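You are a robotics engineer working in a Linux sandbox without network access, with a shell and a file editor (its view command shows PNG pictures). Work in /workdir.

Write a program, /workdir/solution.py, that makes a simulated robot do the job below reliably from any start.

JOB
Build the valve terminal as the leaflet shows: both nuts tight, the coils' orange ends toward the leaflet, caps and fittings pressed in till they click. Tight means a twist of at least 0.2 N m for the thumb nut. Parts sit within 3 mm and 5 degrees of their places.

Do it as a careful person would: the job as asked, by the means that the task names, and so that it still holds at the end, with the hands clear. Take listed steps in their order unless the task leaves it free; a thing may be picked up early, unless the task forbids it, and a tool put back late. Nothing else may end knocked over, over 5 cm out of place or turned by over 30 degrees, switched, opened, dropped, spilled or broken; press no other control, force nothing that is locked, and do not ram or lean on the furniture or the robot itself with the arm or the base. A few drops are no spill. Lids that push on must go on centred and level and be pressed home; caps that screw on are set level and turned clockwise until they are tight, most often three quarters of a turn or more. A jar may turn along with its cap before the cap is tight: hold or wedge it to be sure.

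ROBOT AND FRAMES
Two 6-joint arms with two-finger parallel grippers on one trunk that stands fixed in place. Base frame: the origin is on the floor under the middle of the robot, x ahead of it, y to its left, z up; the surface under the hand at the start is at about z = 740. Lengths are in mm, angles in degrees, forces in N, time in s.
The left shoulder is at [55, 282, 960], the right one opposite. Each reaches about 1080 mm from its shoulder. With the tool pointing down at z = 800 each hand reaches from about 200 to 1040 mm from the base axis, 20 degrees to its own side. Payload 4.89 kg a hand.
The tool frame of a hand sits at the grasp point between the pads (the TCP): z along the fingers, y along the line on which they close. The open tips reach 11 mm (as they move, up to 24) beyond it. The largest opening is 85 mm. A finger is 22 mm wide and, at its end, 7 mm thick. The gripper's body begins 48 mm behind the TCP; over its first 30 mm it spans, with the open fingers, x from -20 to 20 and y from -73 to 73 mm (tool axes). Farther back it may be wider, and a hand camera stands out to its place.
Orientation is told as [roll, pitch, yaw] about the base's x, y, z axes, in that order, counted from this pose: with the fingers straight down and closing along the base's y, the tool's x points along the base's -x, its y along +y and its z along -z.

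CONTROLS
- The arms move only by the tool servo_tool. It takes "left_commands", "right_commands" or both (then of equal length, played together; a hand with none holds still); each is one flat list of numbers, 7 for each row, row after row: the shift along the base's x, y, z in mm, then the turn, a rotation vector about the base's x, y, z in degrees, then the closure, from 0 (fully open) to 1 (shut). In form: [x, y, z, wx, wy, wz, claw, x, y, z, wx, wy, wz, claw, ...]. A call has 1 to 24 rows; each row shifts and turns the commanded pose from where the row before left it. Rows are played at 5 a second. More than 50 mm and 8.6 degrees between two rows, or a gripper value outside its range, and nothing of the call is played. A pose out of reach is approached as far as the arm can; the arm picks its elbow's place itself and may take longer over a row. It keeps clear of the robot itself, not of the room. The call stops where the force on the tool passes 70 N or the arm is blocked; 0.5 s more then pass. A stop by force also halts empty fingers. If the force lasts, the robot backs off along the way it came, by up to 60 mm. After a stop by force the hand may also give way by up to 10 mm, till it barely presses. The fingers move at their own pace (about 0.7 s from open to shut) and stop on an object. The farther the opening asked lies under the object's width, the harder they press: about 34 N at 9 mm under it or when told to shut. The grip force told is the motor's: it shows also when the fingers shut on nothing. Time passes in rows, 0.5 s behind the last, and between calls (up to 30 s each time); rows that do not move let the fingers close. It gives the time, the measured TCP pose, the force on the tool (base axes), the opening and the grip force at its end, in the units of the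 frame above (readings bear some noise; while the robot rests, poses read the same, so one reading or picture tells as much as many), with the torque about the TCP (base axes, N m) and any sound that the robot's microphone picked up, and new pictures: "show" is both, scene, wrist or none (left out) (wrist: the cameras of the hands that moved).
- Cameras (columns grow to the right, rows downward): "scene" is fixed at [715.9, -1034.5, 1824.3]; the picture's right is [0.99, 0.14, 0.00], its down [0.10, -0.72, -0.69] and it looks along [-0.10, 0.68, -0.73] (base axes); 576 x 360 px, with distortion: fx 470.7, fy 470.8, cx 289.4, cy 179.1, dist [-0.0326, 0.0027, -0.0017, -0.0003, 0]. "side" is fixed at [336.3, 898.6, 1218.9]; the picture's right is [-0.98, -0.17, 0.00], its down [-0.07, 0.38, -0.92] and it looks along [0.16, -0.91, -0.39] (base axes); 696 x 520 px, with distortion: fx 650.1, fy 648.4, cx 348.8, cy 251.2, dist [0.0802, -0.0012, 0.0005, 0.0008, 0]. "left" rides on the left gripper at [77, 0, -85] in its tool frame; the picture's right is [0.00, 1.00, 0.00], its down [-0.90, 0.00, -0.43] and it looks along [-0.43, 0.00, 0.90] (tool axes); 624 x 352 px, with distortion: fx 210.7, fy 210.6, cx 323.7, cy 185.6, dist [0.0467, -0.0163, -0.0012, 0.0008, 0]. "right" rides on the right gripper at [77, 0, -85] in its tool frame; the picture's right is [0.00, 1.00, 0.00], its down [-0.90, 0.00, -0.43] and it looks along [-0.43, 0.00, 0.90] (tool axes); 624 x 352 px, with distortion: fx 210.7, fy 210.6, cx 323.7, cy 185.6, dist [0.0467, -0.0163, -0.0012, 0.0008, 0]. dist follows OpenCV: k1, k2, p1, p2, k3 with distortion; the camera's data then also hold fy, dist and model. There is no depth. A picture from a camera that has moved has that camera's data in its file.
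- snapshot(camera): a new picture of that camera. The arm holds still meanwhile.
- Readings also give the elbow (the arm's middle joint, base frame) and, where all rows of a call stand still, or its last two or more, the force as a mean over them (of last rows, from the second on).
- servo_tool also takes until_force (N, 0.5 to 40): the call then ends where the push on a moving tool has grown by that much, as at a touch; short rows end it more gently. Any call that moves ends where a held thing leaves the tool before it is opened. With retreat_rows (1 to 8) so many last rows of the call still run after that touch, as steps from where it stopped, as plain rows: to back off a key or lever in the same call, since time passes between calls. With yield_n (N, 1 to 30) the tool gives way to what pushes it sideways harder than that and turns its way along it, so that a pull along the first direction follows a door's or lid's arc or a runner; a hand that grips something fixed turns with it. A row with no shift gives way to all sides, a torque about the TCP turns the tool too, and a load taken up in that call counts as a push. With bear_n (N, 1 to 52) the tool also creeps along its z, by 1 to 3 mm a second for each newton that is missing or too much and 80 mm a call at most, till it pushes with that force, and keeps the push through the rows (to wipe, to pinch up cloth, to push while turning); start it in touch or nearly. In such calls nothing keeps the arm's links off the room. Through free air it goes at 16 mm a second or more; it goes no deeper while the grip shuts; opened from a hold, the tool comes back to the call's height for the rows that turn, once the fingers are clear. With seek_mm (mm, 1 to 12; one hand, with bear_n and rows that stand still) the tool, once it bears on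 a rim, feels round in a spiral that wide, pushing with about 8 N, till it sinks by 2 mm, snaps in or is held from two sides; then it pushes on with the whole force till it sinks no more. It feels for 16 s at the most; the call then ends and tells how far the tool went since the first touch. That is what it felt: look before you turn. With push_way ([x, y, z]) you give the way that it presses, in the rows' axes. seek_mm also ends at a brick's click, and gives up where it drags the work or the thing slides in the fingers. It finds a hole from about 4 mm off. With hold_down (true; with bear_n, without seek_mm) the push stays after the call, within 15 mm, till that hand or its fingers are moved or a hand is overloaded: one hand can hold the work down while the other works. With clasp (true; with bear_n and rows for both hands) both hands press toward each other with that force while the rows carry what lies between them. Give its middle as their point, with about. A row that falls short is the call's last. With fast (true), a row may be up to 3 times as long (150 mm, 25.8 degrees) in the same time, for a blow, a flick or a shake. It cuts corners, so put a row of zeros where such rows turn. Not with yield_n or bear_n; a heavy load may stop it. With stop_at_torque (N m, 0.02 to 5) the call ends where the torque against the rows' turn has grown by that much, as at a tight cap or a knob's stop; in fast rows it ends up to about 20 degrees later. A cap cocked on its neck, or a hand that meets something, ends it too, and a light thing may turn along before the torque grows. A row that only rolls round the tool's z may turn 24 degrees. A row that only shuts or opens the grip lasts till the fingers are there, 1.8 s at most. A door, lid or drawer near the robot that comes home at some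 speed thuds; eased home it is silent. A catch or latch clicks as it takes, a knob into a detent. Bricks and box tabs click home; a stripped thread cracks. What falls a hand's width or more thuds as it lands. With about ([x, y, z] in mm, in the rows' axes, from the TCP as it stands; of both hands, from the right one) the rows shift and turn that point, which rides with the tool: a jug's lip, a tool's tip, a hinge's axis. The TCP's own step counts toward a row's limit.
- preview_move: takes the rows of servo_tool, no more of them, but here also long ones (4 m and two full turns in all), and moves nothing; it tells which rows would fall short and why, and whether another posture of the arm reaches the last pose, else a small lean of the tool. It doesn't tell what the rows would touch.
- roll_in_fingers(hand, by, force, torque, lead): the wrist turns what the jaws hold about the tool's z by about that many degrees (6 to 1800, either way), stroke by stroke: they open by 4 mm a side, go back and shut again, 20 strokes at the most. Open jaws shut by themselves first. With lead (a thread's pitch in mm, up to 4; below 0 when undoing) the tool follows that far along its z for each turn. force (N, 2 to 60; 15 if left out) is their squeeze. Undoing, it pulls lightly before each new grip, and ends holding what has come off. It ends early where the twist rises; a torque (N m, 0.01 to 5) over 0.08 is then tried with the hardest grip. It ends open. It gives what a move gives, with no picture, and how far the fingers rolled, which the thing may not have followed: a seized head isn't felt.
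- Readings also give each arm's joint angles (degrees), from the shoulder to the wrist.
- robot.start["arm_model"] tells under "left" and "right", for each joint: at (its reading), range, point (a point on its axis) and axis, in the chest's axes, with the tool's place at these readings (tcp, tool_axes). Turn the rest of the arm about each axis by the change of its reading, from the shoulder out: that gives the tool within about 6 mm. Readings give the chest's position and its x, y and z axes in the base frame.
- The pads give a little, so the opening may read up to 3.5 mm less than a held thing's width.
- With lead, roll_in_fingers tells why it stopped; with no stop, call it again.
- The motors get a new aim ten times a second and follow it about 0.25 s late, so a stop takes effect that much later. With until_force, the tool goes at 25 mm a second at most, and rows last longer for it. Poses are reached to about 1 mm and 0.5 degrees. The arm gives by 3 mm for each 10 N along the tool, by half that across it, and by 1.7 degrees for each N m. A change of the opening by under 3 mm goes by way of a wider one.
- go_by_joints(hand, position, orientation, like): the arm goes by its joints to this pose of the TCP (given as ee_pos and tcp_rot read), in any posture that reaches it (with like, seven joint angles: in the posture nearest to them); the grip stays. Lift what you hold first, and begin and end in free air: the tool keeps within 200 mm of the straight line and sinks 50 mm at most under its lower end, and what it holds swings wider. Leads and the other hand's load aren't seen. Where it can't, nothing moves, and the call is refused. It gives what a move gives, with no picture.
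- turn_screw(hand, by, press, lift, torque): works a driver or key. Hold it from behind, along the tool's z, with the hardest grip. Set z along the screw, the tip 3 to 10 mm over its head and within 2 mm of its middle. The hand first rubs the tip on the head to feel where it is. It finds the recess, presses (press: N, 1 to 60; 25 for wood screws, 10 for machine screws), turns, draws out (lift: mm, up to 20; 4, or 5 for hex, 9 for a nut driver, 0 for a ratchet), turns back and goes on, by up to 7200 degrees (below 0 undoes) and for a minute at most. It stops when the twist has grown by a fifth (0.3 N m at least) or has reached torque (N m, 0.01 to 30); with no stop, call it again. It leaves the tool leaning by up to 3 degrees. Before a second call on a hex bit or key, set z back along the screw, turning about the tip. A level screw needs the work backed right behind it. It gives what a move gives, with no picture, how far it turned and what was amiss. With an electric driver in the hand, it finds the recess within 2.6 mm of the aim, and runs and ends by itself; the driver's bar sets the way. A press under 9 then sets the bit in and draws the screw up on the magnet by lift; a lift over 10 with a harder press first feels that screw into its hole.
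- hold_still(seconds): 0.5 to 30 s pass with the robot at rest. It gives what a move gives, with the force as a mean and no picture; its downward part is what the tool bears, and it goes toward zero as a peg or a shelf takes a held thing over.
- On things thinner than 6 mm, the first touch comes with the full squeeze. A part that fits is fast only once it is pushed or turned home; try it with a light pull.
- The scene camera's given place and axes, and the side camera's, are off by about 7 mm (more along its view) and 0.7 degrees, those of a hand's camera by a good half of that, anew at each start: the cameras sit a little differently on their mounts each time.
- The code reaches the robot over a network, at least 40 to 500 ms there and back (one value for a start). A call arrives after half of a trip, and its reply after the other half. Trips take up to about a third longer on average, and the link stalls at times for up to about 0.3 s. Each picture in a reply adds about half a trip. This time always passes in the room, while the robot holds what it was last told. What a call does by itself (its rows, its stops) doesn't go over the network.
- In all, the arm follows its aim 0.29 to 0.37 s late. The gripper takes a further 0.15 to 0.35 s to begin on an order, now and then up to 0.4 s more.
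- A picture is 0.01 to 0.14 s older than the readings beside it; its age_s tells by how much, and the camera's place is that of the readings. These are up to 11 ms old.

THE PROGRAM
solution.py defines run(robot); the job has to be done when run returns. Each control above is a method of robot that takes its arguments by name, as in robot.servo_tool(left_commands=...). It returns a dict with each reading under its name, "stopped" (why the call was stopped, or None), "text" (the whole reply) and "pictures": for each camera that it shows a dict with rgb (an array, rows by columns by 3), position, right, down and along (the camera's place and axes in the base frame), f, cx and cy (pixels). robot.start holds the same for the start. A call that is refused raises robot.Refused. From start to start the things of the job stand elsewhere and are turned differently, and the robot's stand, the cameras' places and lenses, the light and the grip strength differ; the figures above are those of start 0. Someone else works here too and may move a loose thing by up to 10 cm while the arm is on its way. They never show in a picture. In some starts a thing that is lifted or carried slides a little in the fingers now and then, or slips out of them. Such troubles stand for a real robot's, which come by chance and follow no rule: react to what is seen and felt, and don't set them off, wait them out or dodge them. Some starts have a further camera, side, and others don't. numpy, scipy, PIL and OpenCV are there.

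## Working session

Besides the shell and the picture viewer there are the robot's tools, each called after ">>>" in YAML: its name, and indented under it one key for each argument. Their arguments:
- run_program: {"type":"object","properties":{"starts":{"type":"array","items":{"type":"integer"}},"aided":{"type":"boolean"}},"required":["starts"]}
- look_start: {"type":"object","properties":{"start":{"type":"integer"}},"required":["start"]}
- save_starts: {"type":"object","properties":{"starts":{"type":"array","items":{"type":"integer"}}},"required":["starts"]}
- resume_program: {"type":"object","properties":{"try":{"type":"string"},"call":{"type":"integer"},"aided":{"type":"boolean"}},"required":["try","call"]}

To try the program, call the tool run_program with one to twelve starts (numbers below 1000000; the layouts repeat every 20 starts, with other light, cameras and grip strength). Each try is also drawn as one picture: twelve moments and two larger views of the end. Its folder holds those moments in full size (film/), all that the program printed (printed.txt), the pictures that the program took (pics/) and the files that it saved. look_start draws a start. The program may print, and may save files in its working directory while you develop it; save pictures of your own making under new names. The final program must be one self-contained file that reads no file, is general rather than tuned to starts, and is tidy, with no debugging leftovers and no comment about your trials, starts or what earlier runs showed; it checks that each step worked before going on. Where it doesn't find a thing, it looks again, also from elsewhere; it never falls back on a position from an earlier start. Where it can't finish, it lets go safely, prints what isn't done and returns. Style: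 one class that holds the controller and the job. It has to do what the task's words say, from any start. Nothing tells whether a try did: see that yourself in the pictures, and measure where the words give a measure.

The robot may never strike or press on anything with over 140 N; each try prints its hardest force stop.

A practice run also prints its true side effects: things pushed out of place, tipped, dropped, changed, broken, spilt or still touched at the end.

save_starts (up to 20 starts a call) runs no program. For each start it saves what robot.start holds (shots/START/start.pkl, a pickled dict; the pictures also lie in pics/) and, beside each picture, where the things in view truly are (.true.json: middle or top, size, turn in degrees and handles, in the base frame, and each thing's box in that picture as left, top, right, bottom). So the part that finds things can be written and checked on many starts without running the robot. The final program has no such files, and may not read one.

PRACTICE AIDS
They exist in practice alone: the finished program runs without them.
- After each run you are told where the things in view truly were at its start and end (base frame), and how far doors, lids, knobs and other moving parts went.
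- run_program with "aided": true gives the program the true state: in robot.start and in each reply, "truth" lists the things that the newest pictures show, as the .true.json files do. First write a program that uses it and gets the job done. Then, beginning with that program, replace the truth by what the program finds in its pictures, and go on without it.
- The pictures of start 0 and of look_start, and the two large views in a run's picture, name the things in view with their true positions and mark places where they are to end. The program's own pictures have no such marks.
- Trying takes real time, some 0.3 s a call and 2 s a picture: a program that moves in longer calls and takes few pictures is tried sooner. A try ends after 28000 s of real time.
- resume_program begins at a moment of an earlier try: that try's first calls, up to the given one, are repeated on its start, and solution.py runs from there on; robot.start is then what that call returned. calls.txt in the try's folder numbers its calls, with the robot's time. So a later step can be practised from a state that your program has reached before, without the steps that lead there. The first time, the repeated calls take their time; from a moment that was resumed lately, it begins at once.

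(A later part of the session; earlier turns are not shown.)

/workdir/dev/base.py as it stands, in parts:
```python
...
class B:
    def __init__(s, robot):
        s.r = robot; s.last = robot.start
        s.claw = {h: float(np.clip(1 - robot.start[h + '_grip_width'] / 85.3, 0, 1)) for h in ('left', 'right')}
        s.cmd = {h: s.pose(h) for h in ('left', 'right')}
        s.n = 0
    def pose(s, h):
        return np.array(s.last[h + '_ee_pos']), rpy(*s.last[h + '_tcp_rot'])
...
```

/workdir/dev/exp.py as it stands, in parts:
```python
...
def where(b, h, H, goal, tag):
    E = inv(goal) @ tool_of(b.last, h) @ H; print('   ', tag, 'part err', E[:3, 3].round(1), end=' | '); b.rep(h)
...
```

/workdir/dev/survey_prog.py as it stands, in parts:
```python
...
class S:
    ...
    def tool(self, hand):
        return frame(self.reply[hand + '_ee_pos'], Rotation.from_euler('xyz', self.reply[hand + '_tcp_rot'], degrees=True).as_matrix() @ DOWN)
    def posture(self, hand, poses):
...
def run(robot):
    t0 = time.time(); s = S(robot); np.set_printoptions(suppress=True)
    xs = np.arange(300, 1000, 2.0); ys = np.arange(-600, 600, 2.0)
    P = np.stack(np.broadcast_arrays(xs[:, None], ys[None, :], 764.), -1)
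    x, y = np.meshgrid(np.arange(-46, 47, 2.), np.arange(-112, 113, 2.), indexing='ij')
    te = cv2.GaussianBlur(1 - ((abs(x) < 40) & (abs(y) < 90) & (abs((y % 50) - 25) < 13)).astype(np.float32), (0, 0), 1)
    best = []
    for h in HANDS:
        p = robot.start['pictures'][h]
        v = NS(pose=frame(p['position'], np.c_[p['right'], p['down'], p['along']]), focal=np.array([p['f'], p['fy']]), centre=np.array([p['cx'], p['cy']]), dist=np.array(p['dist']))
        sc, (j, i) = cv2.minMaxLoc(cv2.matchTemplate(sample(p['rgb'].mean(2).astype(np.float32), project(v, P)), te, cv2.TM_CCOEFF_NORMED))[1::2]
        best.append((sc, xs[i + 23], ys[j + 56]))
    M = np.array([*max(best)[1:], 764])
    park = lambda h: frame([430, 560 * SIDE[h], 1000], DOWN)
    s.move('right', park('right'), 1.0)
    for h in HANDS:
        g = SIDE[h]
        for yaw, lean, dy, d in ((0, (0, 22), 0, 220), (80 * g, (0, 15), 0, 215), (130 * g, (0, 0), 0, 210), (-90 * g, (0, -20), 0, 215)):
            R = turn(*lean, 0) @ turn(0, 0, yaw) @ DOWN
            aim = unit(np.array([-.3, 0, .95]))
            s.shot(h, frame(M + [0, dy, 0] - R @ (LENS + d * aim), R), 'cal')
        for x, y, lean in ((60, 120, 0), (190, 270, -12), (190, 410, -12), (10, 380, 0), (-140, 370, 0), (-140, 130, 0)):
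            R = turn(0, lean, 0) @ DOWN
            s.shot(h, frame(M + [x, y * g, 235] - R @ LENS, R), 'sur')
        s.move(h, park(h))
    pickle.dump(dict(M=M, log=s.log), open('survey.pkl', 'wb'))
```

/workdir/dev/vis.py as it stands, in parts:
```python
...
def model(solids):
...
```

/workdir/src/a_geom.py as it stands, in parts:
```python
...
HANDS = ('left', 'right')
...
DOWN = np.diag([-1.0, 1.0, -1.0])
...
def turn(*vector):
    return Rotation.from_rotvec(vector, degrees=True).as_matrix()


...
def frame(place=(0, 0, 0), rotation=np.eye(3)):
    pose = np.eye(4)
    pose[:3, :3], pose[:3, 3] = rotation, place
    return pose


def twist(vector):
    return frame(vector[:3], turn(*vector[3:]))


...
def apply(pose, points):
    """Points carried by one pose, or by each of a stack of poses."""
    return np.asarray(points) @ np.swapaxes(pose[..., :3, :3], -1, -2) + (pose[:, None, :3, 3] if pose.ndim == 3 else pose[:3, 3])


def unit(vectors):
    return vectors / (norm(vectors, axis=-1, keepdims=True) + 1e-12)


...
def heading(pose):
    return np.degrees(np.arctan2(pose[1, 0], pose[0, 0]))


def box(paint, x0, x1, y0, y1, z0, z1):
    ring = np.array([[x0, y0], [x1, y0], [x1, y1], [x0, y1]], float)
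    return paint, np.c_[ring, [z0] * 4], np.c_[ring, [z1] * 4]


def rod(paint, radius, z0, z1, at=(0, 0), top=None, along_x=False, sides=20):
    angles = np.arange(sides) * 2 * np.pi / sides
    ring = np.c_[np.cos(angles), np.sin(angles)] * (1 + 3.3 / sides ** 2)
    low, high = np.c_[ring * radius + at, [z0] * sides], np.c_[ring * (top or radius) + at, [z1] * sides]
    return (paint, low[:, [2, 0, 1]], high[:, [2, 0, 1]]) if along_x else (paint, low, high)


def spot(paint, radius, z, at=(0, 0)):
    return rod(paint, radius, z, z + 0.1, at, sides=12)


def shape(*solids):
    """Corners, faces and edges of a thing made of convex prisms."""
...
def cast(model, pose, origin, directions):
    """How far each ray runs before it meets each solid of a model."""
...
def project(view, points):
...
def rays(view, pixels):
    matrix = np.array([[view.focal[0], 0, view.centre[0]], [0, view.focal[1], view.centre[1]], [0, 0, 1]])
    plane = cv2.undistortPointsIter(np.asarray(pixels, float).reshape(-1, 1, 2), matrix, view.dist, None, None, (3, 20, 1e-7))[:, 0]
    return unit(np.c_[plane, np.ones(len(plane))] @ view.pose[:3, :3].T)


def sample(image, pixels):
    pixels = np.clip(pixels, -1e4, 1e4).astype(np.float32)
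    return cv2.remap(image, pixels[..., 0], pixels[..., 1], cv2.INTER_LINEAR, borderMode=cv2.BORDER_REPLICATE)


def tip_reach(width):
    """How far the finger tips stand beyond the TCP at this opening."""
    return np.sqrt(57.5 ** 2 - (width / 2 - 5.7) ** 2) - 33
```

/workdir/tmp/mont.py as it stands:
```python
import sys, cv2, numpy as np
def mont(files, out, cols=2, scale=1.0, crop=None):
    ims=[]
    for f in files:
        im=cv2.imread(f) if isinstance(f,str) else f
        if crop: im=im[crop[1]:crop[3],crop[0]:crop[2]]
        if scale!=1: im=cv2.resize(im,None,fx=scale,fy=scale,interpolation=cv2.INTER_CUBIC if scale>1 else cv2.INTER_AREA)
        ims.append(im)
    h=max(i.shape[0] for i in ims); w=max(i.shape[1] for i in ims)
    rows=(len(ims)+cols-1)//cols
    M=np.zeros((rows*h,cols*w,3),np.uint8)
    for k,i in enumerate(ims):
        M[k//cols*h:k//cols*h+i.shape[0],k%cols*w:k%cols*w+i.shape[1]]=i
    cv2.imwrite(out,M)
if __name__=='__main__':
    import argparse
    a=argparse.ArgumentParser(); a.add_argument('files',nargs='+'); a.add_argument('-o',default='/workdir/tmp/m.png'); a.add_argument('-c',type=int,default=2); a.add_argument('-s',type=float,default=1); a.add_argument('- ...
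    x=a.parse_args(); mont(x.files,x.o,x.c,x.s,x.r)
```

```bash
cd /workdir
cat > src/b_models.py <<'E'


def valve(paint, ports):
    return shape(box(paint, -40, 40, -13, 13, 0, 28.3), rod('olive', 4.5, 28.3, 64, (26, 0)),
                 *[spot('hole', 2.9, 28.3, (x, 0)) for x in (4, -29)],
                 *[rod('metal', 4.3, -52, -40, (y, 14), along_x=True, sides=12) for y in ports])


def gripper(width, pad=0.0):
    """The hand in its tool frame: fingers, links, palm, body and camera."""
    half, tip = width / 2, tip_reach(width)
    solids = [box('black', -22, 22, -44, 44, -100, -48)]
    for side in (1, -1):
        for x, inner, outer, z0, z1 in ((11, 0, 7.5, tip - 7, tip), (11, 0, 13, tip - 41, tip - 7), (18, -1, 33, -92, tip - 41)):
            solids.append(box('black', -x - pad, x + pad, *sorted([side * (half + inner - pad), side * (half + outer + pad)]), z0, z1 + pad))
    return solids


ROWS = (75, 25, -25, -75)
PORTS = ((24, 156), (-24, 156), (24, -158), (-30, -158))
STUDS = ((-12.5, 116), (-12.5, -116))
DECK = 24.1
MANIFOLD = shape(box('metal', -48, 48, -180, 180, -DECK, 0),
                 *[box('gasket', -40, 40, y - 12.8, y + 12.8, 0.4, 0.5) for y in ROWS],
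                 *[spot('disc', 3.5, 0.5, (x, y)) for x in (-12.5, 18, 31) for y in ROWS],
                 *[spot('ring', 7.3, 0, at) for at in PORTS])
POSTS = shape(*[rod('metal', radius, 0, height, at, sides=8) for at in STUDS for radius, height in ((7, 28), (3.2, 55))],
              *[rod('metal', 2.7, 0, 10, (x, y), sides=8) for x in (4, -29) for y in ROWS],
              box('metal', -13, 13, -203, 203, -DECK, 8 - DECK))
MODELS = {
    'blue valve': valve('blue', (0,)),
    'white valve': valve('white', (6.3, -6.3)),
    'bar': shape(box('steel', -9, 9, -130, 130, 0, 10), *[spot('hole', 3.5, 10, (0, y)) for y in (116, -116)]),
    'nut': shape(rod('brass', 13, 5, 15), rod('brass', 7, 0, 5), spot('hole', 3.2, 15)),
    'coil': shape(box('black', -13, 13, -12, 12, 0, 26), box('orange', 13, 25.5, -10, 10, 3, 23), spot('hole', 5, 26)),
    'cap': shape(rod('red', 9, 0, 13.4)),
    'silencer': shape(rod('black', 3.7, 0, 15, sides=12), rod('black', 7.8, 15, 21), rod('brown', 7.5, 21, 50, top=6.5)),
    'gauge': shape(rod('metal', 3.7, 0, 15, sides=12), rod('brass', 6.5, 15, 27), rod('black', 20, 27, 46), rod('dial', 18.6, 46, 46.1)),
    'green fitting': shape(rod('metal', 3.7, 0, 15, sides=12), rod('green', 9, 15, 32), rod('metal', 5, 32, 46)),
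}
EDGE_SIGN = {'gasket': 1, 'disc': -1, 'ring': 1, 'hole': 1}
E
cat > dev/eng.py <<'E'
import sys, pickle, glob, json, time
sys.path.insert(0,'/workdir/tmp')
from mont import mont
exec(open('/workdir/src/a_geom.py').read()); exec(open('/workdir/src/b_models.py').read())
np.set_printoptions(suppress=True,linewidth=200,precision=2)
def make_view(hand, pic, read, mount=None):
    told = Rotation.from_matrix(np.c_[pic['right'], pic['down'], pic['along']]).as_matrix()
    tool = frame(read[hand + '_ee_pos'], Rotation.from_euler('xyz', read[hand + '_tcp_rot'], degrees=True).as_matrix() @ DOWN)
    v = NS(hand=hand, rgb=pic['rgb'], image=cv2.GaussianBlur(pic['rgb'].astype(np.float32), (0, 0), 0.5), wrist=frame(tool[:3, 3], told), tool=tool,
           focal=np.array([pic['f'], pic['fy']]), centre=np.array([pic['cx'], pic['cy']]), dist=np.array(pic['dist'], float), width=read[hand + '_grip_width'])
    v.pose = frame(pic['position'], told) if mount is None else v.wrist @ mount
    return v
def mask(v):
    v.open = np.zeros(v.rgb.shape[:2], np.uint8); v.open[3:-3, 3:-3] = 1
    for _, low, high in gripper(v.width, 1.0):
        cv2.fillConvexPoly(v.open, cv2.convexHull(project(v, apply(v.tool, np.vstack([low, high]))).round().astype(np.int32)), 0)
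def shown(v, px):
    i = np.clip(np.rint(px), 0, np.array(v.open.shape[::-1]) - 1).astype(int)
    return v.open[i[..., 1], i[..., 0]] > 0
def outline(view, model, pose, others=(), gap=1.5):
    eye = view.pose[:3, 3]
    front = (model.normals @ ((eye - pose[:3, 3]) @ pose[:3, :3]) > model.offsets)[model.faces]
    seen = (front[:, 0] != front[:, 1]) | (front.all(1) & model.sharp)
    edges = np.flatnonzero(np.where(model.flat[model.owner], (model.tier == 1) & front[:, 1], seen))
    corners = apply(pose, model.corners)
    flat = project(view, corners)
    lengths = np.minimum(norm(flat[model.ends[edges, 0]] - flat[model.ends[edges, 1]], axis=1), 700)
    run = np.r_[0, np.cumsum(lengths)]
    stations = np.arange(gap / 2, run[-1], gap)
    index = np.searchsorted(run, stations, 'right') - 1
    edges, share = edges[index], (stations - run[index]) / lengths[index]
    start, along = corners[model.ends[edges, 0]], corners[model.ends[edges, 1]] - corners[model.ends[edges, 0]]
    points = start + along * share[:, None]
    pixels = project(view, points)
    keep = shown(view, pixels)
    points, pixels, along, owner = points[keep], pixels[keep], along[keep], model.owner[edges[keep]]
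    directions, distance = unit(points - eye), norm(points - eye, axis=1)
    depth = cast(model, pose, eye, directions)
    depth[np.arange(len(owner)), owner] = np.inf
    depth[:, model.flat] = np.inf
    keep = np.hstack([depth, *[cast(*other, eye, directions) for other in others]]).min(1) > distance - 0.3
    points, pixels, along, owner = points[keep], pixels[keep], along[keep], owner[keep]
    normal = unit(project(view, points + along * 1e-3) - pixels)[:, ::-1] * [1, -1]
    normal *= np.sign(((pixels - project(view, apply(pose, model.middles[owner]))) * normal).sum(1) + 1e-9)[:, None]
    return points, pixels, normal, owner
def edges(view, model, pose, reach, others=()):
    points, pixels, normal, owner = outline(view, model, pose, others)
    if not len(points): return points, points, np.zeros(0), np.zeros(0)
    steps = np.arange(-reach - 1, reach + 1.01, 0.5)
    profile = sample(view.image, pixels[:, None] + normal[:, None] * steps[:, None])
    slope = profile[:, 2:] - profile[:, :-2]
    sign = np.array([EDGE_SIGN.get(paint, 0) for paint in model.paints])[owner, None]
    slope = np.where(sign == 0, norm(slope, axis=2), slope.sum(2) * sign * 0.58)
    peaks = (slope[:, 1:-1] >= slope[:, :-2]) & (slope[:, 1:-1] > slope[:, 2:])
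    best = np.argmax(np.where(peaks, slope[:, 1:-1], 0) * np.exp(-(steps[2:-2] / reach) ** 2), 1)
    row = np.arange(len(best))
    before, peak, after = (slope[row, best + k] for k in range(3))
    miss = steps[best + 2] + 0.25 * np.clip((before - after) / np.minimum(before - 2 * peak + after, -1e-6), -1, 1)
    weight = peaks[row, best] * np.maximum(peak, 0) ** 2 / (peak ** 2 + 64)
    pull = np.stack([((project(view, points + 0.01 * axis) - pixels) * normal).sum(1) * 100 for axis in np.eye(3)], 1)
    return points, pull, miss, weight
def levers(pose, points, pull):
    pull = pull @ pose[:3, :3]
    return np.c_[pull, np.radians(np.cross(apply(inv(pose), points), pull))]
def solve(matrix, miss, weight, scale, prior, drift):
    step = np.zeros(len(prior))
    for _ in range(6):
        trust = weight / (1 + ((matrix @ step - miss) / scale) ** 2)
        step = np.linalg.solve(matrix.T @ (matrix * trust[:, None]) + prior, matrix.T @ (trust * miss) - prior @ drift)
    return step
def calibrate(views, mount, M, zsig=5.):
    drift = np.zeros(18); prior = np.diag(1 / np.array([30, 30, zsig, .01, .01, 10] + [10, 10, 10, 2, 2, 2] * 2) ** 2)
    for reach in (9, 7, 5, 3, 2, 1.5):
        R = []
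        for v in views:
            v.pose = v.wrist @ mount[v.hand]
            P, g, miss, w = edges(v, MANIFOLD, M, reach, [(POSTS, M)])
            J = np.zeros((len(P), 18)); J[:, :6] = levers(M, P, g); k = 6 + 6 * HANDS.index(v.hand); J[:, k:k + 6] = -levers(v.pose, P, g)
            R.append((J, miss, w))
        J, miss, w = map(np.concatenate, zip(*R)); x = solve(J, miss, w, reach / 5, prior, drift); drift += x
        M = M @ twist(x[:6]); mount = {h: mount[h] @ twist(x[6 + 6 * k:12 + 6 * k]) for k, h in enumerate(HANDS)}
    for v in views: v.pose = v.wrist @ mount[v.hand]
    return mount, M, drift, np.median(abs(J @ x - miss))
def load(s):
    d = pickle.load(open(sorted(glob.glob(f'/workdir/runs/*_start{s}/survey.pkl'))[-1], 'rb'))
    V = [make_view(l['hand'], l['pic'], l['read']) for l in d['log']]
    for v, l in zip(V, d['log']): mask(v); v.tag = l['tag']
    truth = {}
    for l in d['log']:
        for t in l['truth'] or []: truth[(t['name'], *np.round(np.array(t['centre']) / 3))] = t
    return V, d['M'], list(truth.values())
def draw(v, items, scale=3):
    im = cv2.resize(v.rgb[:, :, ::-1], None, fx=scale, fy=scale, interpolation=cv2.INTER_CUBIC)
    for m, T in items:
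        for p in (outline(v, m, T)[1] + .5) * scale - .5: im[int(round(p[1])), int(round(p[0]))] = (0, 255, 0)
    return im
E
cat > dev/t2.py <<'E'
exec(open('dev/eng.py').read())
for s in (0,1,2,6,9,10,12,13,14,17,19):
    V,M,truth=load(s); t0=time.time()
    m0={h:[inv(v.wrist)@v.pose for v in V if v.hand==h][0] for h in HANDS}
    C=[v for v in V if v.tag=='cal']
    mount,Mx,dr,med=calibrate(C,m0,frame(M)); t1=time.time()-t0
    mount2,M2,dr2,med2=calibrate(V,mount,Mx)
    ml,Ml,_,_=calibrate([v for v in C if v.hand=='left'],m0,frame(M)); mr,Mr,_,_=calibrate([v for v in C if v.hand=='right'],m0,frame(M))
    print(s,Mx[:3,3],'%.2f med %.2f t %.1f'%(heading(Mx),med,t1),'all',(M2-Mx)[:3,3],'%.2f'%med2,'L-R',(Ml-Mr)[:3,3],dr[6:].round(1), len(truth))
    pickle.dump((mount2,M2),open(f'tmp/cal_{s}.pkl','wb'))
ims=[]
for f in ('runs/009_start0/v006_right_coil_held.pkl','runs/009_start0/v025_right_gauge_pre.pkl','runs/009_start0/v010_right_cap_held.pkl'):
    d=pickle.load(open(f,'rb')); v=make_view('right',d['pic'],d['read'],pickle.load(open('tmp/cal_0.pkl','rb'))[0]['right']); mask(v); ims.append(v)
ims.append(V[3]); mask(V[3])
out=[]
for v in ims:
    im=(255*(v.rgb[:,:,::-1]/255.)**.6).astype(np.uint8); im[cv2.morphologyEx(v.open,cv2.MORPH_GRADIENT,np.ones((2,2)))>0]=(0,255,0); out.append(im)
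mont(out,'tmp/a.png',2,1.2)
E
python3 dev/t2.py
```

```text
0 [548.06 -59.97 763.46] -0.02 med 0.18 t 0.6 all [-0.03 -0.01 -0.03] 0.20 L-R [-0.04 -0.11 -0.34] [ 3.8  1.7  4.7  0.1 -0.2  0.1 -1.9  0.8  1.6  0.3  0.  -0.3] 16
1 [547.93 -59.92 763.63] -0.21 med 0.16 t 0.9 all [ 0.01 -0.   -0.02] 0.18 L-R [0.15 0.09 0.24] [-6.3 -2.1 14.3 -0.1 -0.   0.  -1.3 -1.2 -4.6  0.3 -0.4  0.3] 16
2 [ 647.98 -160.17  763.47] -0.21 med 0.19 t 0.8 all [-0.02  0.04 -0.03] 0.22 L-R [  0.03   6.16 -18.4 ] [ 0.9 -2.1  6.1 -0.3  0.   0.2  6.   3.1  3.2  0.3  0.   0.4] 16
6 [597.9  -60.22 763.98] -0.69 med 0.25 t 0.8 all [-0.02  0.06 -0.21] 0.27 L-R [ 0.01 -0.08 -0.69] [-1.4 -1.7  5.2 -0.1  0.1  0.8 -0.3  2.7  3.4 -0.  -0.2  1. ] 16
9 [ 647.81 -159.78  763.42] 0.16 med 0.17 t 0.8 all [-0.03 -0.02  0.02] 0.18 L-R [ 0.06 -0.02 -1.04] [ 2.3  0.1 -3.8 -0.3  0.1 -0.5 -4.7 -0.6  0.2 -0.1 -0.  -0.1] 16
10 [ 598.1  -110.07  763.86] -0.14 med 0.15 t 0.8 all [-0.04  0.02 -0.06] 0.17 L-R [-0.05  0.06 -0.57] [ 1.6 -5.3  4.5 -0.3 -0.3 -0.1  1.3  5.3 -5.6 -0.  -0.1 -0.2] 16
12 [597.81 -60.06 763.25] -0.09 med 0.19 t 0.6 all [0.   0.   0.05] 0.20 L-R [-0.03 -0.03 -0.26] [-2.4  0.7 -3.8 -0.4 -0.1 -0.  -1.1 -0.1  1.7 -0.  -0.1 -0. ] 16
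13 [648.05 -59.81 763.45] -0.27 med 0.24 t 0.5 all [-0.05 -0.01 -0.06] 0.26 L-R [ 0.19  0.01 -0.45] [-0.2  5.1  3.6 -0.  -0.4  0.4  5.8 -2.8  1.8 -0.2 -0.   0.4] 16
14 [598.06  -9.92 763.78] -0.29 med 0.19 t 0.6 all [-0.03 -0.04 -0.09] 0.23 L-R [-0.05  0.04 -0.3 ] [ 0.8 -1.4 -1.3 -0.2  0.1  0.2  0.2 -3.3 -2.8  0.1  0.1  0.2] 16
17 [ 597.82 -110.15  763.65] -0.34 med 0.22 t 0.5 all [-0.02 -0.   -0.04] 0.24 L-R [-0.07 -0.14 -0.23] [ 5.9 -2.5 10.3 -0.2  0.   0.6 -0.9  2.3 -6.   0.1 -0.   0.3] 16
19 [ 597.74 -110.24  763.53] -0.08 med 0.16 t 0.5 all [-0.02  0.02  0.11] 0.18 L-R [ 0.01 -0.09 -0.27] [-4.   0.4 -3.2 -0.5  0.2 -0.   2.6  2.2 -3.7  0.1  0.2 -0.1] 16
```

View /workdir/tmp/a.png

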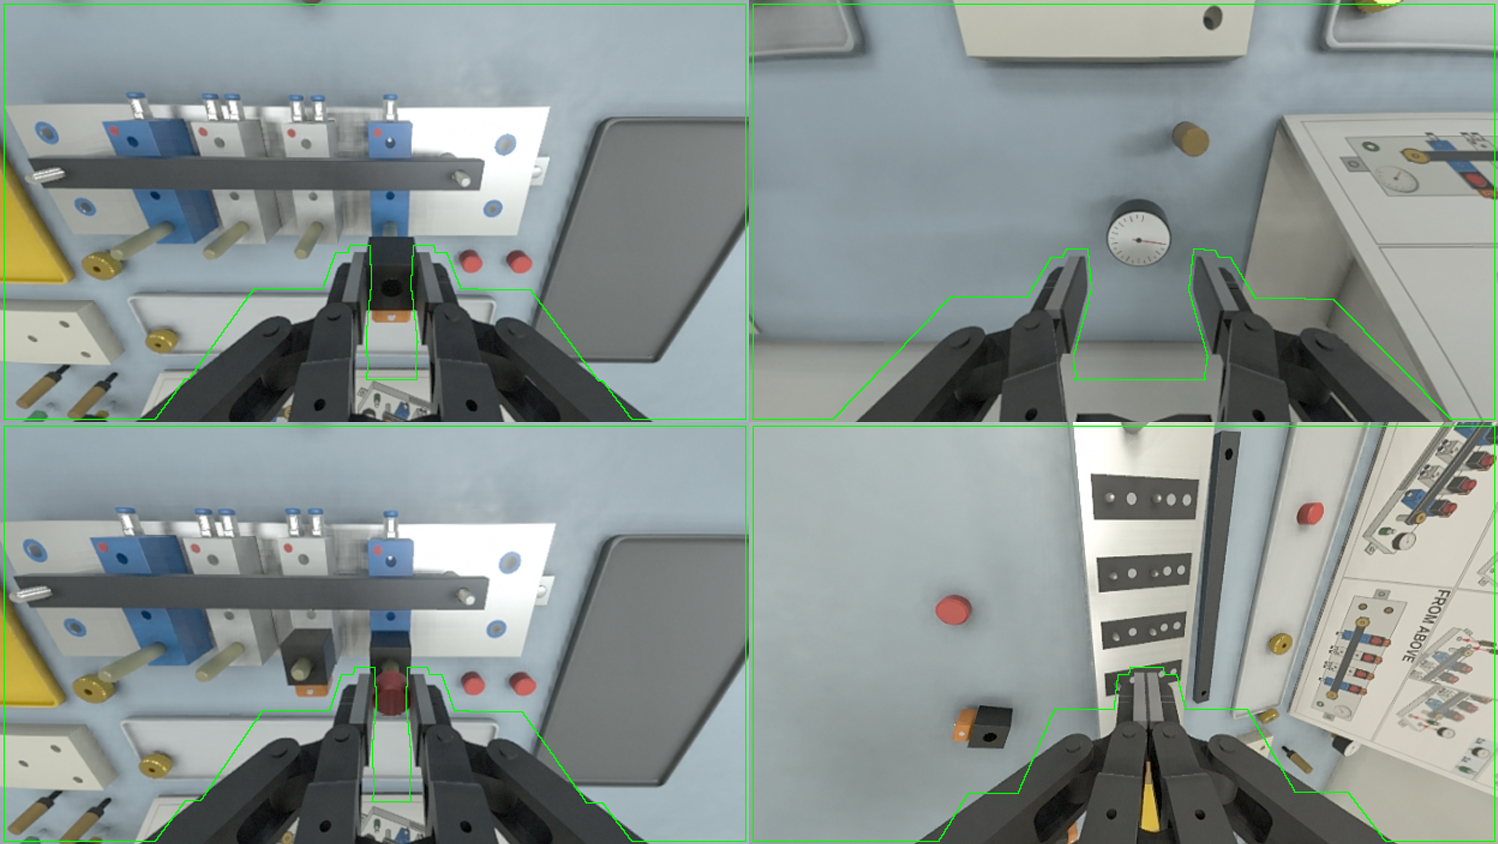

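```bash
cd /workdir; cat > dev/t2.py <<'E'
exec(open('dev/eng.py').read())
for s in (0,1,2,6,9,10,12,13,14,17,19):
    V,M,truth=load(s); t0=time.time()
    mount,Mx=pickle.load(open(f'tmp/cal_{s}.pkl','rb'))
    out=[]
    for k in range(2):
        mount,Mx,dr,med=calibrate(V,mount,Mx); out.append(round(heading(Mx),2))
    hs=[]
    for h in HANDS:
        m,M1,_,_=calibrate([v for v in V if v.hand==h],mount,Mx); hs.append((round(heading(M1),2),round(M1[2,3],2)))
    tb=[]
    for v in V:
        v.pose=v.wrist@mount[v.hand]
        px=v.image[v.open>0]; r=np.log(px+4); m=(r[:,2]-r[:,0]>.05)&(r[:,2]-r[:,0]<.7)&(px[:,1]>60)
        tb.append(np.median(px[m],0))
    tb=np.array(tb); n=len(V)//2
    print(s,np.array(out),np.array(hs).ravel(),'tableL',np.median(tb[:n],0),tb[:n,1].round(),'R',np.median(tb[n:],0))
E
python3 dev/t2.py
```

```text
0 [-0.02 -0.02] [  0.   763.38  -0.06 763.52] tableL [108.36 125.11 130.08] [125. 114. 118. 118. 115. 125. 133. 129. 135.] R [109.48 127.93 135.92]
1 [0.01 0.01] [  0.02 763.65   0.02 763.64] tableL [128.27 141.97 139.96] [141. 144. 140. 134. 135. 146. 129. 155. 161. 143.] R [130.31 142.33 140.45]
2 [-0. -0.] [  0.01 762.93  -0.04 763.97] tableL [132.35 156.32 164.49] [169. 150. 146. 151. 155. 160. 150. 158. 181. 178.] R [139.77 165.02 175.58]
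6 [-0.08 -0.08] [ -0.03 763.52  -0.15 764.23] tableL [118.37 146.89 167.48] [162. 148. 145. 143. 153. 146. 132. 161. 159. 142.] R [108.17 130.53 144.94]
9 [0.03 0.03] [  0.04 763.23   0.02 763.64] tableL [139.4  154.52 158.36] [155. 170. 139. 157. 142. 154. 139. 170. 167. 153.] R [146.63 167.26 176.28]
10 [0.01 0.01] [  0.01 763.6   -0.01 764.16] tableL [116.21 133.85 139.92] [143. 135. 135. 129. 117. 130. 130. 152. 141. 133.] R [115.61 139.33 151.31]
12 [-0.01 -0.01] [ -0.   763.19  -0.03 763.44] tableL [106.38 126.7  126.99] [128. 126. 129. 119. 115. 133. 122. 131. 142. 126.] R [122.73 138.37 137.47]
13 [0.01 0.01] [  0.02 763.18  -0.01 763.62] tableL [118.85 133.93 142.22] [128. 133. 137. 133. 134. 138. 133. 144. 145. 134.] R [124.07 141.33 149.86]
14 [-0.01 -0.01] [ -0.02 763.64  -0.02 763.73] tableL [117.7  136.89 143.88] [134. 139. 142. 134. 127. 134. 134. 151. 149. 144.] R [113.21 132.29 140.99]
17 [-0.02 -0.02] [ -0.03 763.63  -0.03 763.54] tableL [118.95 143.33 154.78] [138. 153. 140. 130. 136. 131. 146. 164. 164. 154.] R [144.64 172.52 184.45]
19 [-0.03 -0.03] [ -0.05 763.45  -0.03 763.78] tableL [116.9  130.18 130.58] [139. 127. 131. 130. 110. 129. 129. 150. 141. 136.] R [101.61 116.65 119.08]
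```

```bash
cd /workdir; sed -i "s/y + 12.8, 0.4, 0.5)/y + 12.8, 0, 0.1)/; s/spot('disc', 3.5, 0.5,/spot('disc', 3.5, 0.1,/" src/b_models.py
cat >> dev/eng.py <<'E'
def fit(views, model, pose, slack, others=(), reaches=(4, 3, 2, 1.5)):
    drift, prior = np.zeros(6), np.diag(1 / np.array(slack, float) ** 2)
    for reach in reaches:
        points, pull, miss, weight = map(np.concatenate, zip(*[edges(v, model, pose, reach, others) for v in views]))
        J = levers(pose, points, pull); step = solve(J, miss, weight, reach / 4, prior, drift)
        pose, drift = pose @ twist(step), drift + step
    return pose, np.mean(weight * np.exp(-((J @ step - miss) / 0.7) ** 2))
NAME={'blue solenoid valve':'blue valve','white solenoid valve':'white valve','solenoid coil':'coil','clamp bar':'bar','red coil cap':'cap','thumb nut':'nut','exhaust silencer':'silencer'}
def true_pose(t):
    k=NAME[t['name']]; T=frame([*t['centre'][:2],t['foot_top_z'][0]],turn(0,0,t['yaw']+90))
    return k,T@frame([6 if 'valve' in k else -6.3 if k=='coil' else 0,0,0])
def ready(s):
    V,M,truth=load(s); mount,M=pickle.load(open(f'/workdir/tmp/cal_{s}.pkl','rb'))
    for h in HANDS:
        px=np.vstack([v.image[v.open>0][::7] for v in V if v.hand==h]); r=np.log(px+4); m=(r[:,2]-r[:,0]>.05)&(r[:,2]-r[:,0]<.7)&(px[:,1]>60)
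        g=np.array([120,140,148])/np.median(px[m],0)
        for v in V:
            if v.hand==h:
                v.pose=v.wrist@mount[h]; v.gain=g; v.hsv=cv2.cvtColor((v.image*g/255).astype(np.float32),cv2.COLOR_RGB2HSV)
    return V,M,truth
def best_views(V,p,n=5):
    W=[v for v in V if shown(v,project(v,p[None]+[[0,0,0],[15,0,0],[-15,0,0],[0,15,0],[0,-15,0]])).all()]
    return sorted(W,key=lambda v:norm(v.pose[:3,3]-p))[:n]
E
cat > dev/t3.py <<'E'
exec(open('dev/eng.py').read())
col={}; err={}
for s in (0,1,2,6,9,10,12,13,14,17,19):
    V,M,truth=load(s); mount,Mx=pickle.load(open(f'tmp/cal_{s}.pkl','rb')); mount,Mx,_,_=calibrate(V,mount,Mx); pickle.dump((mount,Mx),open(f'tmp/cal_{s}.pkl','wb'))
    V,M,truth=ready(s)
    items=[(MANIFOLD,M)]
    for t in truth:
        if t['tilt']>3: print(s,t['name'],t['tilt'],t['foot_top_z']); continue
        k,T=true_pose(t); W=best_views(V,T[:3,3]+[0,0,10])
        T2,q=fit(W,MODELS[k],T,[3,3,3,.1,.1,3],[(MANIFOLD,M)]); err.setdefault(k,[]).append([*(T2-T)[:3,3],q,len(W)]); items.append((MODELS[k],T2))
    for m,T in items:
        for v in best_views(V,T[:3,3]+[0,0,10],4):
            uv=project(v,apply(T,m.corners)); lo,hi=np.maximum(uv.min(0),0).astype(int),np.minimum(uv.max(0),[623,351]).astype(int)
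            st=3 if m is MANIFOLD else 1
            g=np.stack(np.meshgrid(np.arange(lo[0],hi[0]+1,st),np.arange(lo[1],hi[1]+1,st)),-1)
            d=cast(m,T,v.pose[:3,3],rays(v,g)); lab=np.where(np.isfinite(d.min(1)),d.argmin(1)+1,0).reshape(g.shape[:2])
            for i,p in enumerate(m.paints):
                e=cv2.erode((lab==i+1).astype(np.uint8),np.ones((3,3)),borderValue=0)>0; e&=v.open[g[...,1],g[...,0]]>0
                c=v.hsv[g[...,1],g[...,0]][e]
                if len(c): col.setdefault(p if p!='metal' or m is not MANIFOLD else 'deck',[]).append(c[np.random.randint(len(c),size=30)])
for k,e in err.items(): e=np.array(e); print(k,'mean',e.mean(0),'std',e.std(0),'minq',e[:,3:].min(0))
for k,c in col.items():
    c=np.vstack(c); c[:,0]=(c[:,0]+60)%360-60; print('%7s'%k,*[np.percentile(c[:,i],[3,15,50,85,97]) for i in range(3)])
pickle.dump(col,open('tmp/col.pkl','wb'))
E
python3 dev/t3.py
```

```text
1 exhaust silencer 71 [734.0, 769.0]
2 solenoid coil 11 [740.0, 770.0]
12 exhaust silencer 92 [736.0, 760.0]
17 thumb nut 4 [743.0, 760.0]
19 thumb nut 21 [736.0, 763.0]
blue valve mean [-0.14  0.03 -0.29  0.64  4.  ] std [0.23 0.4  0.38 0.05 0.95] minq [0.55 2.  ]
coil mean [-0.15 -0.07 -0.21  0.47  4.  ] std [0.45 0.4  0.33 0.05 1.14] minq [0.37 2.  ]
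white valve mean [ 0.05 -0.01 -0.21  0.61  3.68] std [0.29 0.39 0.31 0.06 1.29] minq [0.48 1.  ]
bar mean [ 0.06  0.04 -0.69  0.63  5.  ] std [0.31 0.27 0.4  0.04 0.  ] minq [0.57 5.  ]
cap mean [-0.08  0.04 -1.01  0.65  4.93] std [0.35 0.31 0.42 0.03 0.45] minq [0.57 2.  ]
nut mean [-0.12  0.05 -0.74  0.55  4.95] std [0.42 0.35 0.4  0.05 0.22] minq [0.43 4.  ]
silencer mean [-0.09 -0.12  0.03  0.61  4.  ] std [0.48 0.33 0.37 0.11 1.25] minq [0.36 1.  ]
   deck [ 12.63  94.69 149.46 193.69 218.39] [0.01 0.02 0.04 0.07 0.1 ] [0.47 0.62 0.84 1.03 1.1 ]
 gasket [ 76.57  98.95 145.66 181.31 198.13] [0.03 0.04 0.06 0.09 0.13] [0.11 0.13 0.17 0.22 0.32]
   disc [145.46 145.46 169.43 182.92 182.92] [0.06 0.06 0.06 0.07 0.07] [0.4  0.4  0.59 0.63 0.63]
   blue [209.86 211.25 212.46 213.75 215.28] [0.41 0.57 0.71 0.76 0.85] [0.19 0.28 0.52 0.69 0.76]
  olive [ 61.83  66.48  78.22 179.47 203.07] [0.13 0.17 0.23 0.29 0.6 ] [0.24 0.3  0.37 0.46 0.68]
   hole [ 25.53  42.23 154.93 216.   221.16] [0.06 0.1  0.38 0.98 1.  ] [0.01 0.02 0.18 0.3  0.4 ]
  metal [ 79.85 107.81 168.03 204.95 212.78] [0.02 0.04 0.06 0.16 0.49] [0.29 0.38 0.52 0.69 0.9 ]
  black [ 40.47  54.39 152.15 191.61 200.36] [0.04 0.05 0.12 0.34 0.76] [0.05 0.07 0.13 0.21 0.37]
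 orange [21.28 23.12 24.82 26.88 31.98] [0.22 0.46 0.68 0.78 0.9 ] [0.29 0.42 0.6  0.72 0.79]
  white [ 80.67 109.75 140.38 171.33 186.3 ] [0.03 0.04 0.05 0.09 0.13] [0.22 0.32 0.67 0.83 0.89]
  steel [180.98 189.33 196.59 201.9  205.7 ] [0.08 0.1  0.11 0.15 0.18] [0.17 0.19 0.26 0.33 0.37]
    red [-4.67  0.19  2.19  3.17  4.21] [0.32 0.51 0.62 0.68 0.72] [0.19 0.27 0.55 0.65 0.74]
  brass [44.3  44.8  46.13 51.15 59.66] [0.27 0.56 0.69 0.75 0.77] [0.22 0.3  0.44 0.64 0.92]
  brown [ 39.    40.08  42.29  45.93 116.35] [0.04 0.43 0.53 0.58 0.62] [0.2  0.23 0.29 0.37 0.67]
   ring [140.6  178.9  207.56 213.86 214.84] [0.05 0.07 0.22 0.52 0.64] [0.22 0.25 0.36 0.46 0.87]
```

```bash
cd /workdir; cat > dev/t4.py <<'E'
exec(open('dev/eng.py').read())
def mosaic(V,M,z,st=1.0):
    xs=np.arange(480,-300,-st); ys=np.arange(620,-800,-st)
    P=apply(M,np.stack(np.broadcast_arrays(xs[:,None],ys[None,:],z-DECK),-1).reshape(-1,3)).reshape(len(xs),len(ys),3)
    acc=0; W=1e-9
    for v in V:
        uv=project(v,P); w=shown(v,uv)*(200/norm(P-v.pose[:3,3],axis=2))**16
        acc=acc+sample(v.image,uv)*v.gain*w[...,None]; W=W+w
    im=np.clip(acc/W[...,None],0,255).astype(np.uint8)[:,:,::-1].copy()
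    for x in range(-200,500,100): cv2.putText(im,str(x),(0,int((480-x)/st)),0,.4,(0,0,255)); im[int((480-x)/st),::6]=(0,0,255)
    for y in range(-700,700,100): cv2.putText(im,str(y),(int((620-y)/st),12),0,.4,(0,0,255)); im[::6,int((620-y)/st)]=(0,0,255)
    return im
if __name__=='__main__':
  V,M,_=ready(9); a=mosaic(V,M,6)
  cv2.imwrite('tmp/a.png',a)
E
python3 dev/t4.py
```

```text
(no output)
```

View /workdir/tmp/a.png

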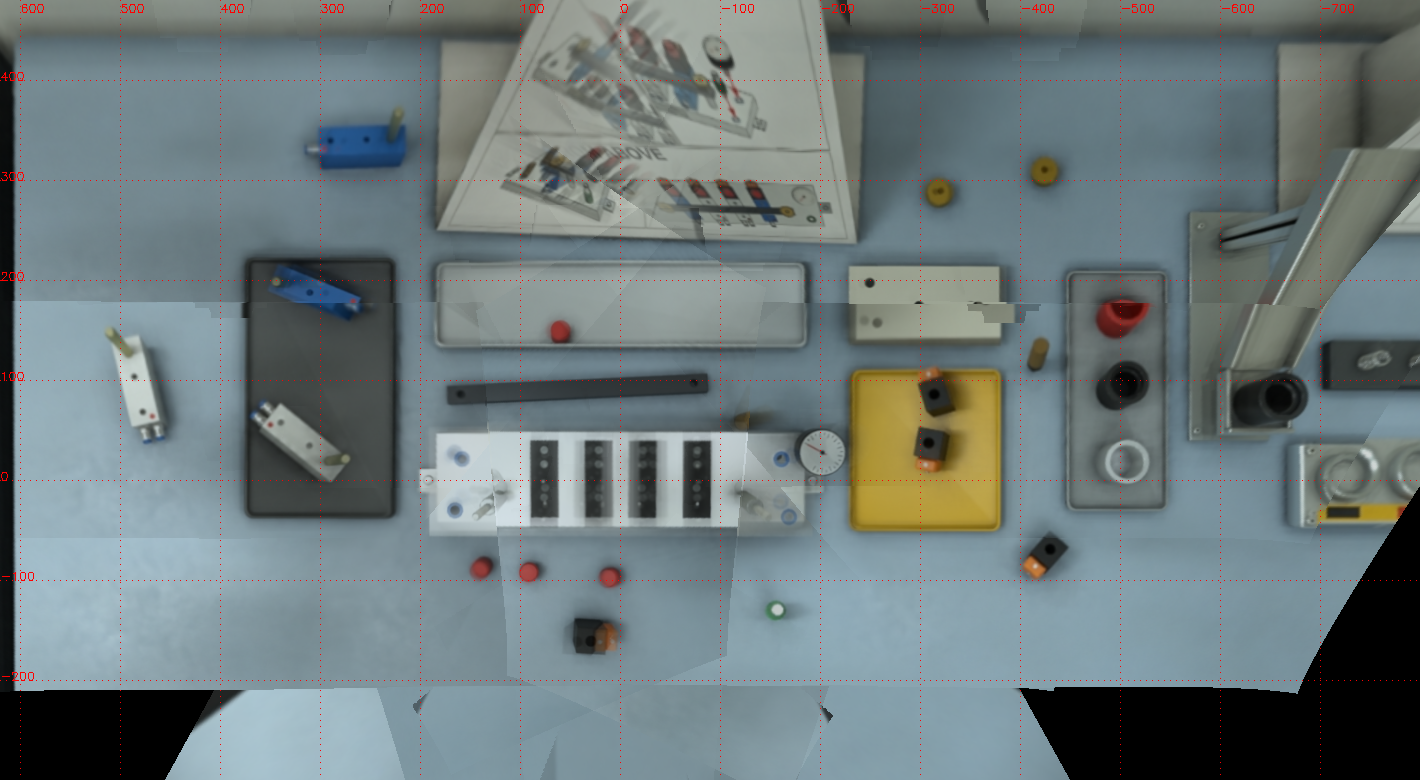

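```bash
cd /workdir
cat > dev/t5.py <<'E'
exec(open('dev/eng.py').read())
pts=dict(long=(175,0,4),dark=(60,260,4),yellow=(0,-270,4),rack=(175,-335,20),leaf=(262,0,28),table=(-150,300,0),ntray=(50,-470,4))
for k,p in pts.items():
    c=[]
    for s in (0,2,9,10,12,13,14,17,19):
        V,M,_=ready(s) if k=='long' else cache[s]
        if k=='long': cache=globals().setdefault('cache',{}); cache[s]=(V,M,0)
        P=apply(M,np.array(p)-[0,0,DECK]+np.random.uniform(-8,8,(30,3))*[1,1,0])
        for v in best_views(V,P[0],4): c.append(sample(v.hsv,project(v,P)[None])[0])
    c=np.vstack(c); print('%7s'%k,*[np.percentile(c[:,i],[5,20,50,80,95]) for i in range(3)])
V,M,_=cache[9]
for k,p in dict(green=(-130,-158,24),dial=(25,-196,46)).items():
    P=apply(M,np.array([p])-[0,0,DECK]); 
    ims=[]
    for v in best_views(V,P[0],4):
        u=project(v,P)[0].astype(int); a=v.hsv[max(0,u[1]-20):u[1]+20,max(0,u[0]-20):u[0]+20].reshape(-1,3); m=(a[:,0]>90)&(a[:,0]<165)&(a[:,1]>.25) if k=='green' else a[:,2]>.6
        print(k,m.sum(),*[np.percentile(a[m,i],[5,50,95]) for i in range(3)])
E
python3 dev/t5.py
```

```text
   long [128.2  146.59 158.71 169.93 176.19] [0.04 0.05 0.06 0.06 0.08] [0.48 0.54 0.61 0.64 0.7 ]
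   dark [111.03 149.24 159.6  181.52 212.29] [0.04 0.06 0.07 0.1  0.7 ] [0.12 0.27 0.31 0.34 0.57]
 yellow [42.95 44.47 45.58 46.59 47.91] [0.56 0.6  0.79 0.85 0.87] [0.37 0.65 0.73 0.76 0.8 ]
   rack [58.39 60.44 64.03 71.61 81.85] [0.11 0.11 0.12 0.14 0.15] [0.34 0.54 0.62 0.68 0.77]
   leaf [ 64.67  71.88  81.52  98.85 123.05] [0.04 0.05 0.06 0.07 0.08] [0.46 0.58 0.65 0.69 0.74]
  table [195.12 196.26 197.77 199.21 200.79] [0.16 0.16 0.17 0.18 0.19] [0.57 0.59 0.65 0.7  0.74]
  ntray [147.51 154.62 163.89 171.38 176.4 ] [0.06 0.07 0.07 0.09 0.1 ] [0.4  0.44 0.47 0.51 0.53]
green 183 [137.37 144.4  162.1 ] [0.27 0.35 0.44] [0.41 0.48 0.54]
green 543 [132.61 137.07 156.3 ] [0.28 0.48 0.54] [0.23 0.28 0.36]
green 474 [135.95 141.12 160.66] [0.3  0.49 0.54] [0.31 0.38 0.48]
green 455 [134.06 139.04 160.19] [0.28 0.49 0.53] [0.29 0.35 0.44]
dial 886 [155.98 162.46 167.66] [0.06 0.07 0.07] [0.62 0.69 0.7 ]
dial 1361 [ 47.67 152.11 167.37] [0.05 0.07 0.86] [0.65 0.78 0.84]
dial 1038 [157.63 175.08 185.46] [0.05 0.07 0.08] [0.68 0.82 0.84]
dial 272 [140.02 148.09 152.04] [0.06 0.07 0.07] [0.6  0.61 0.62]
```

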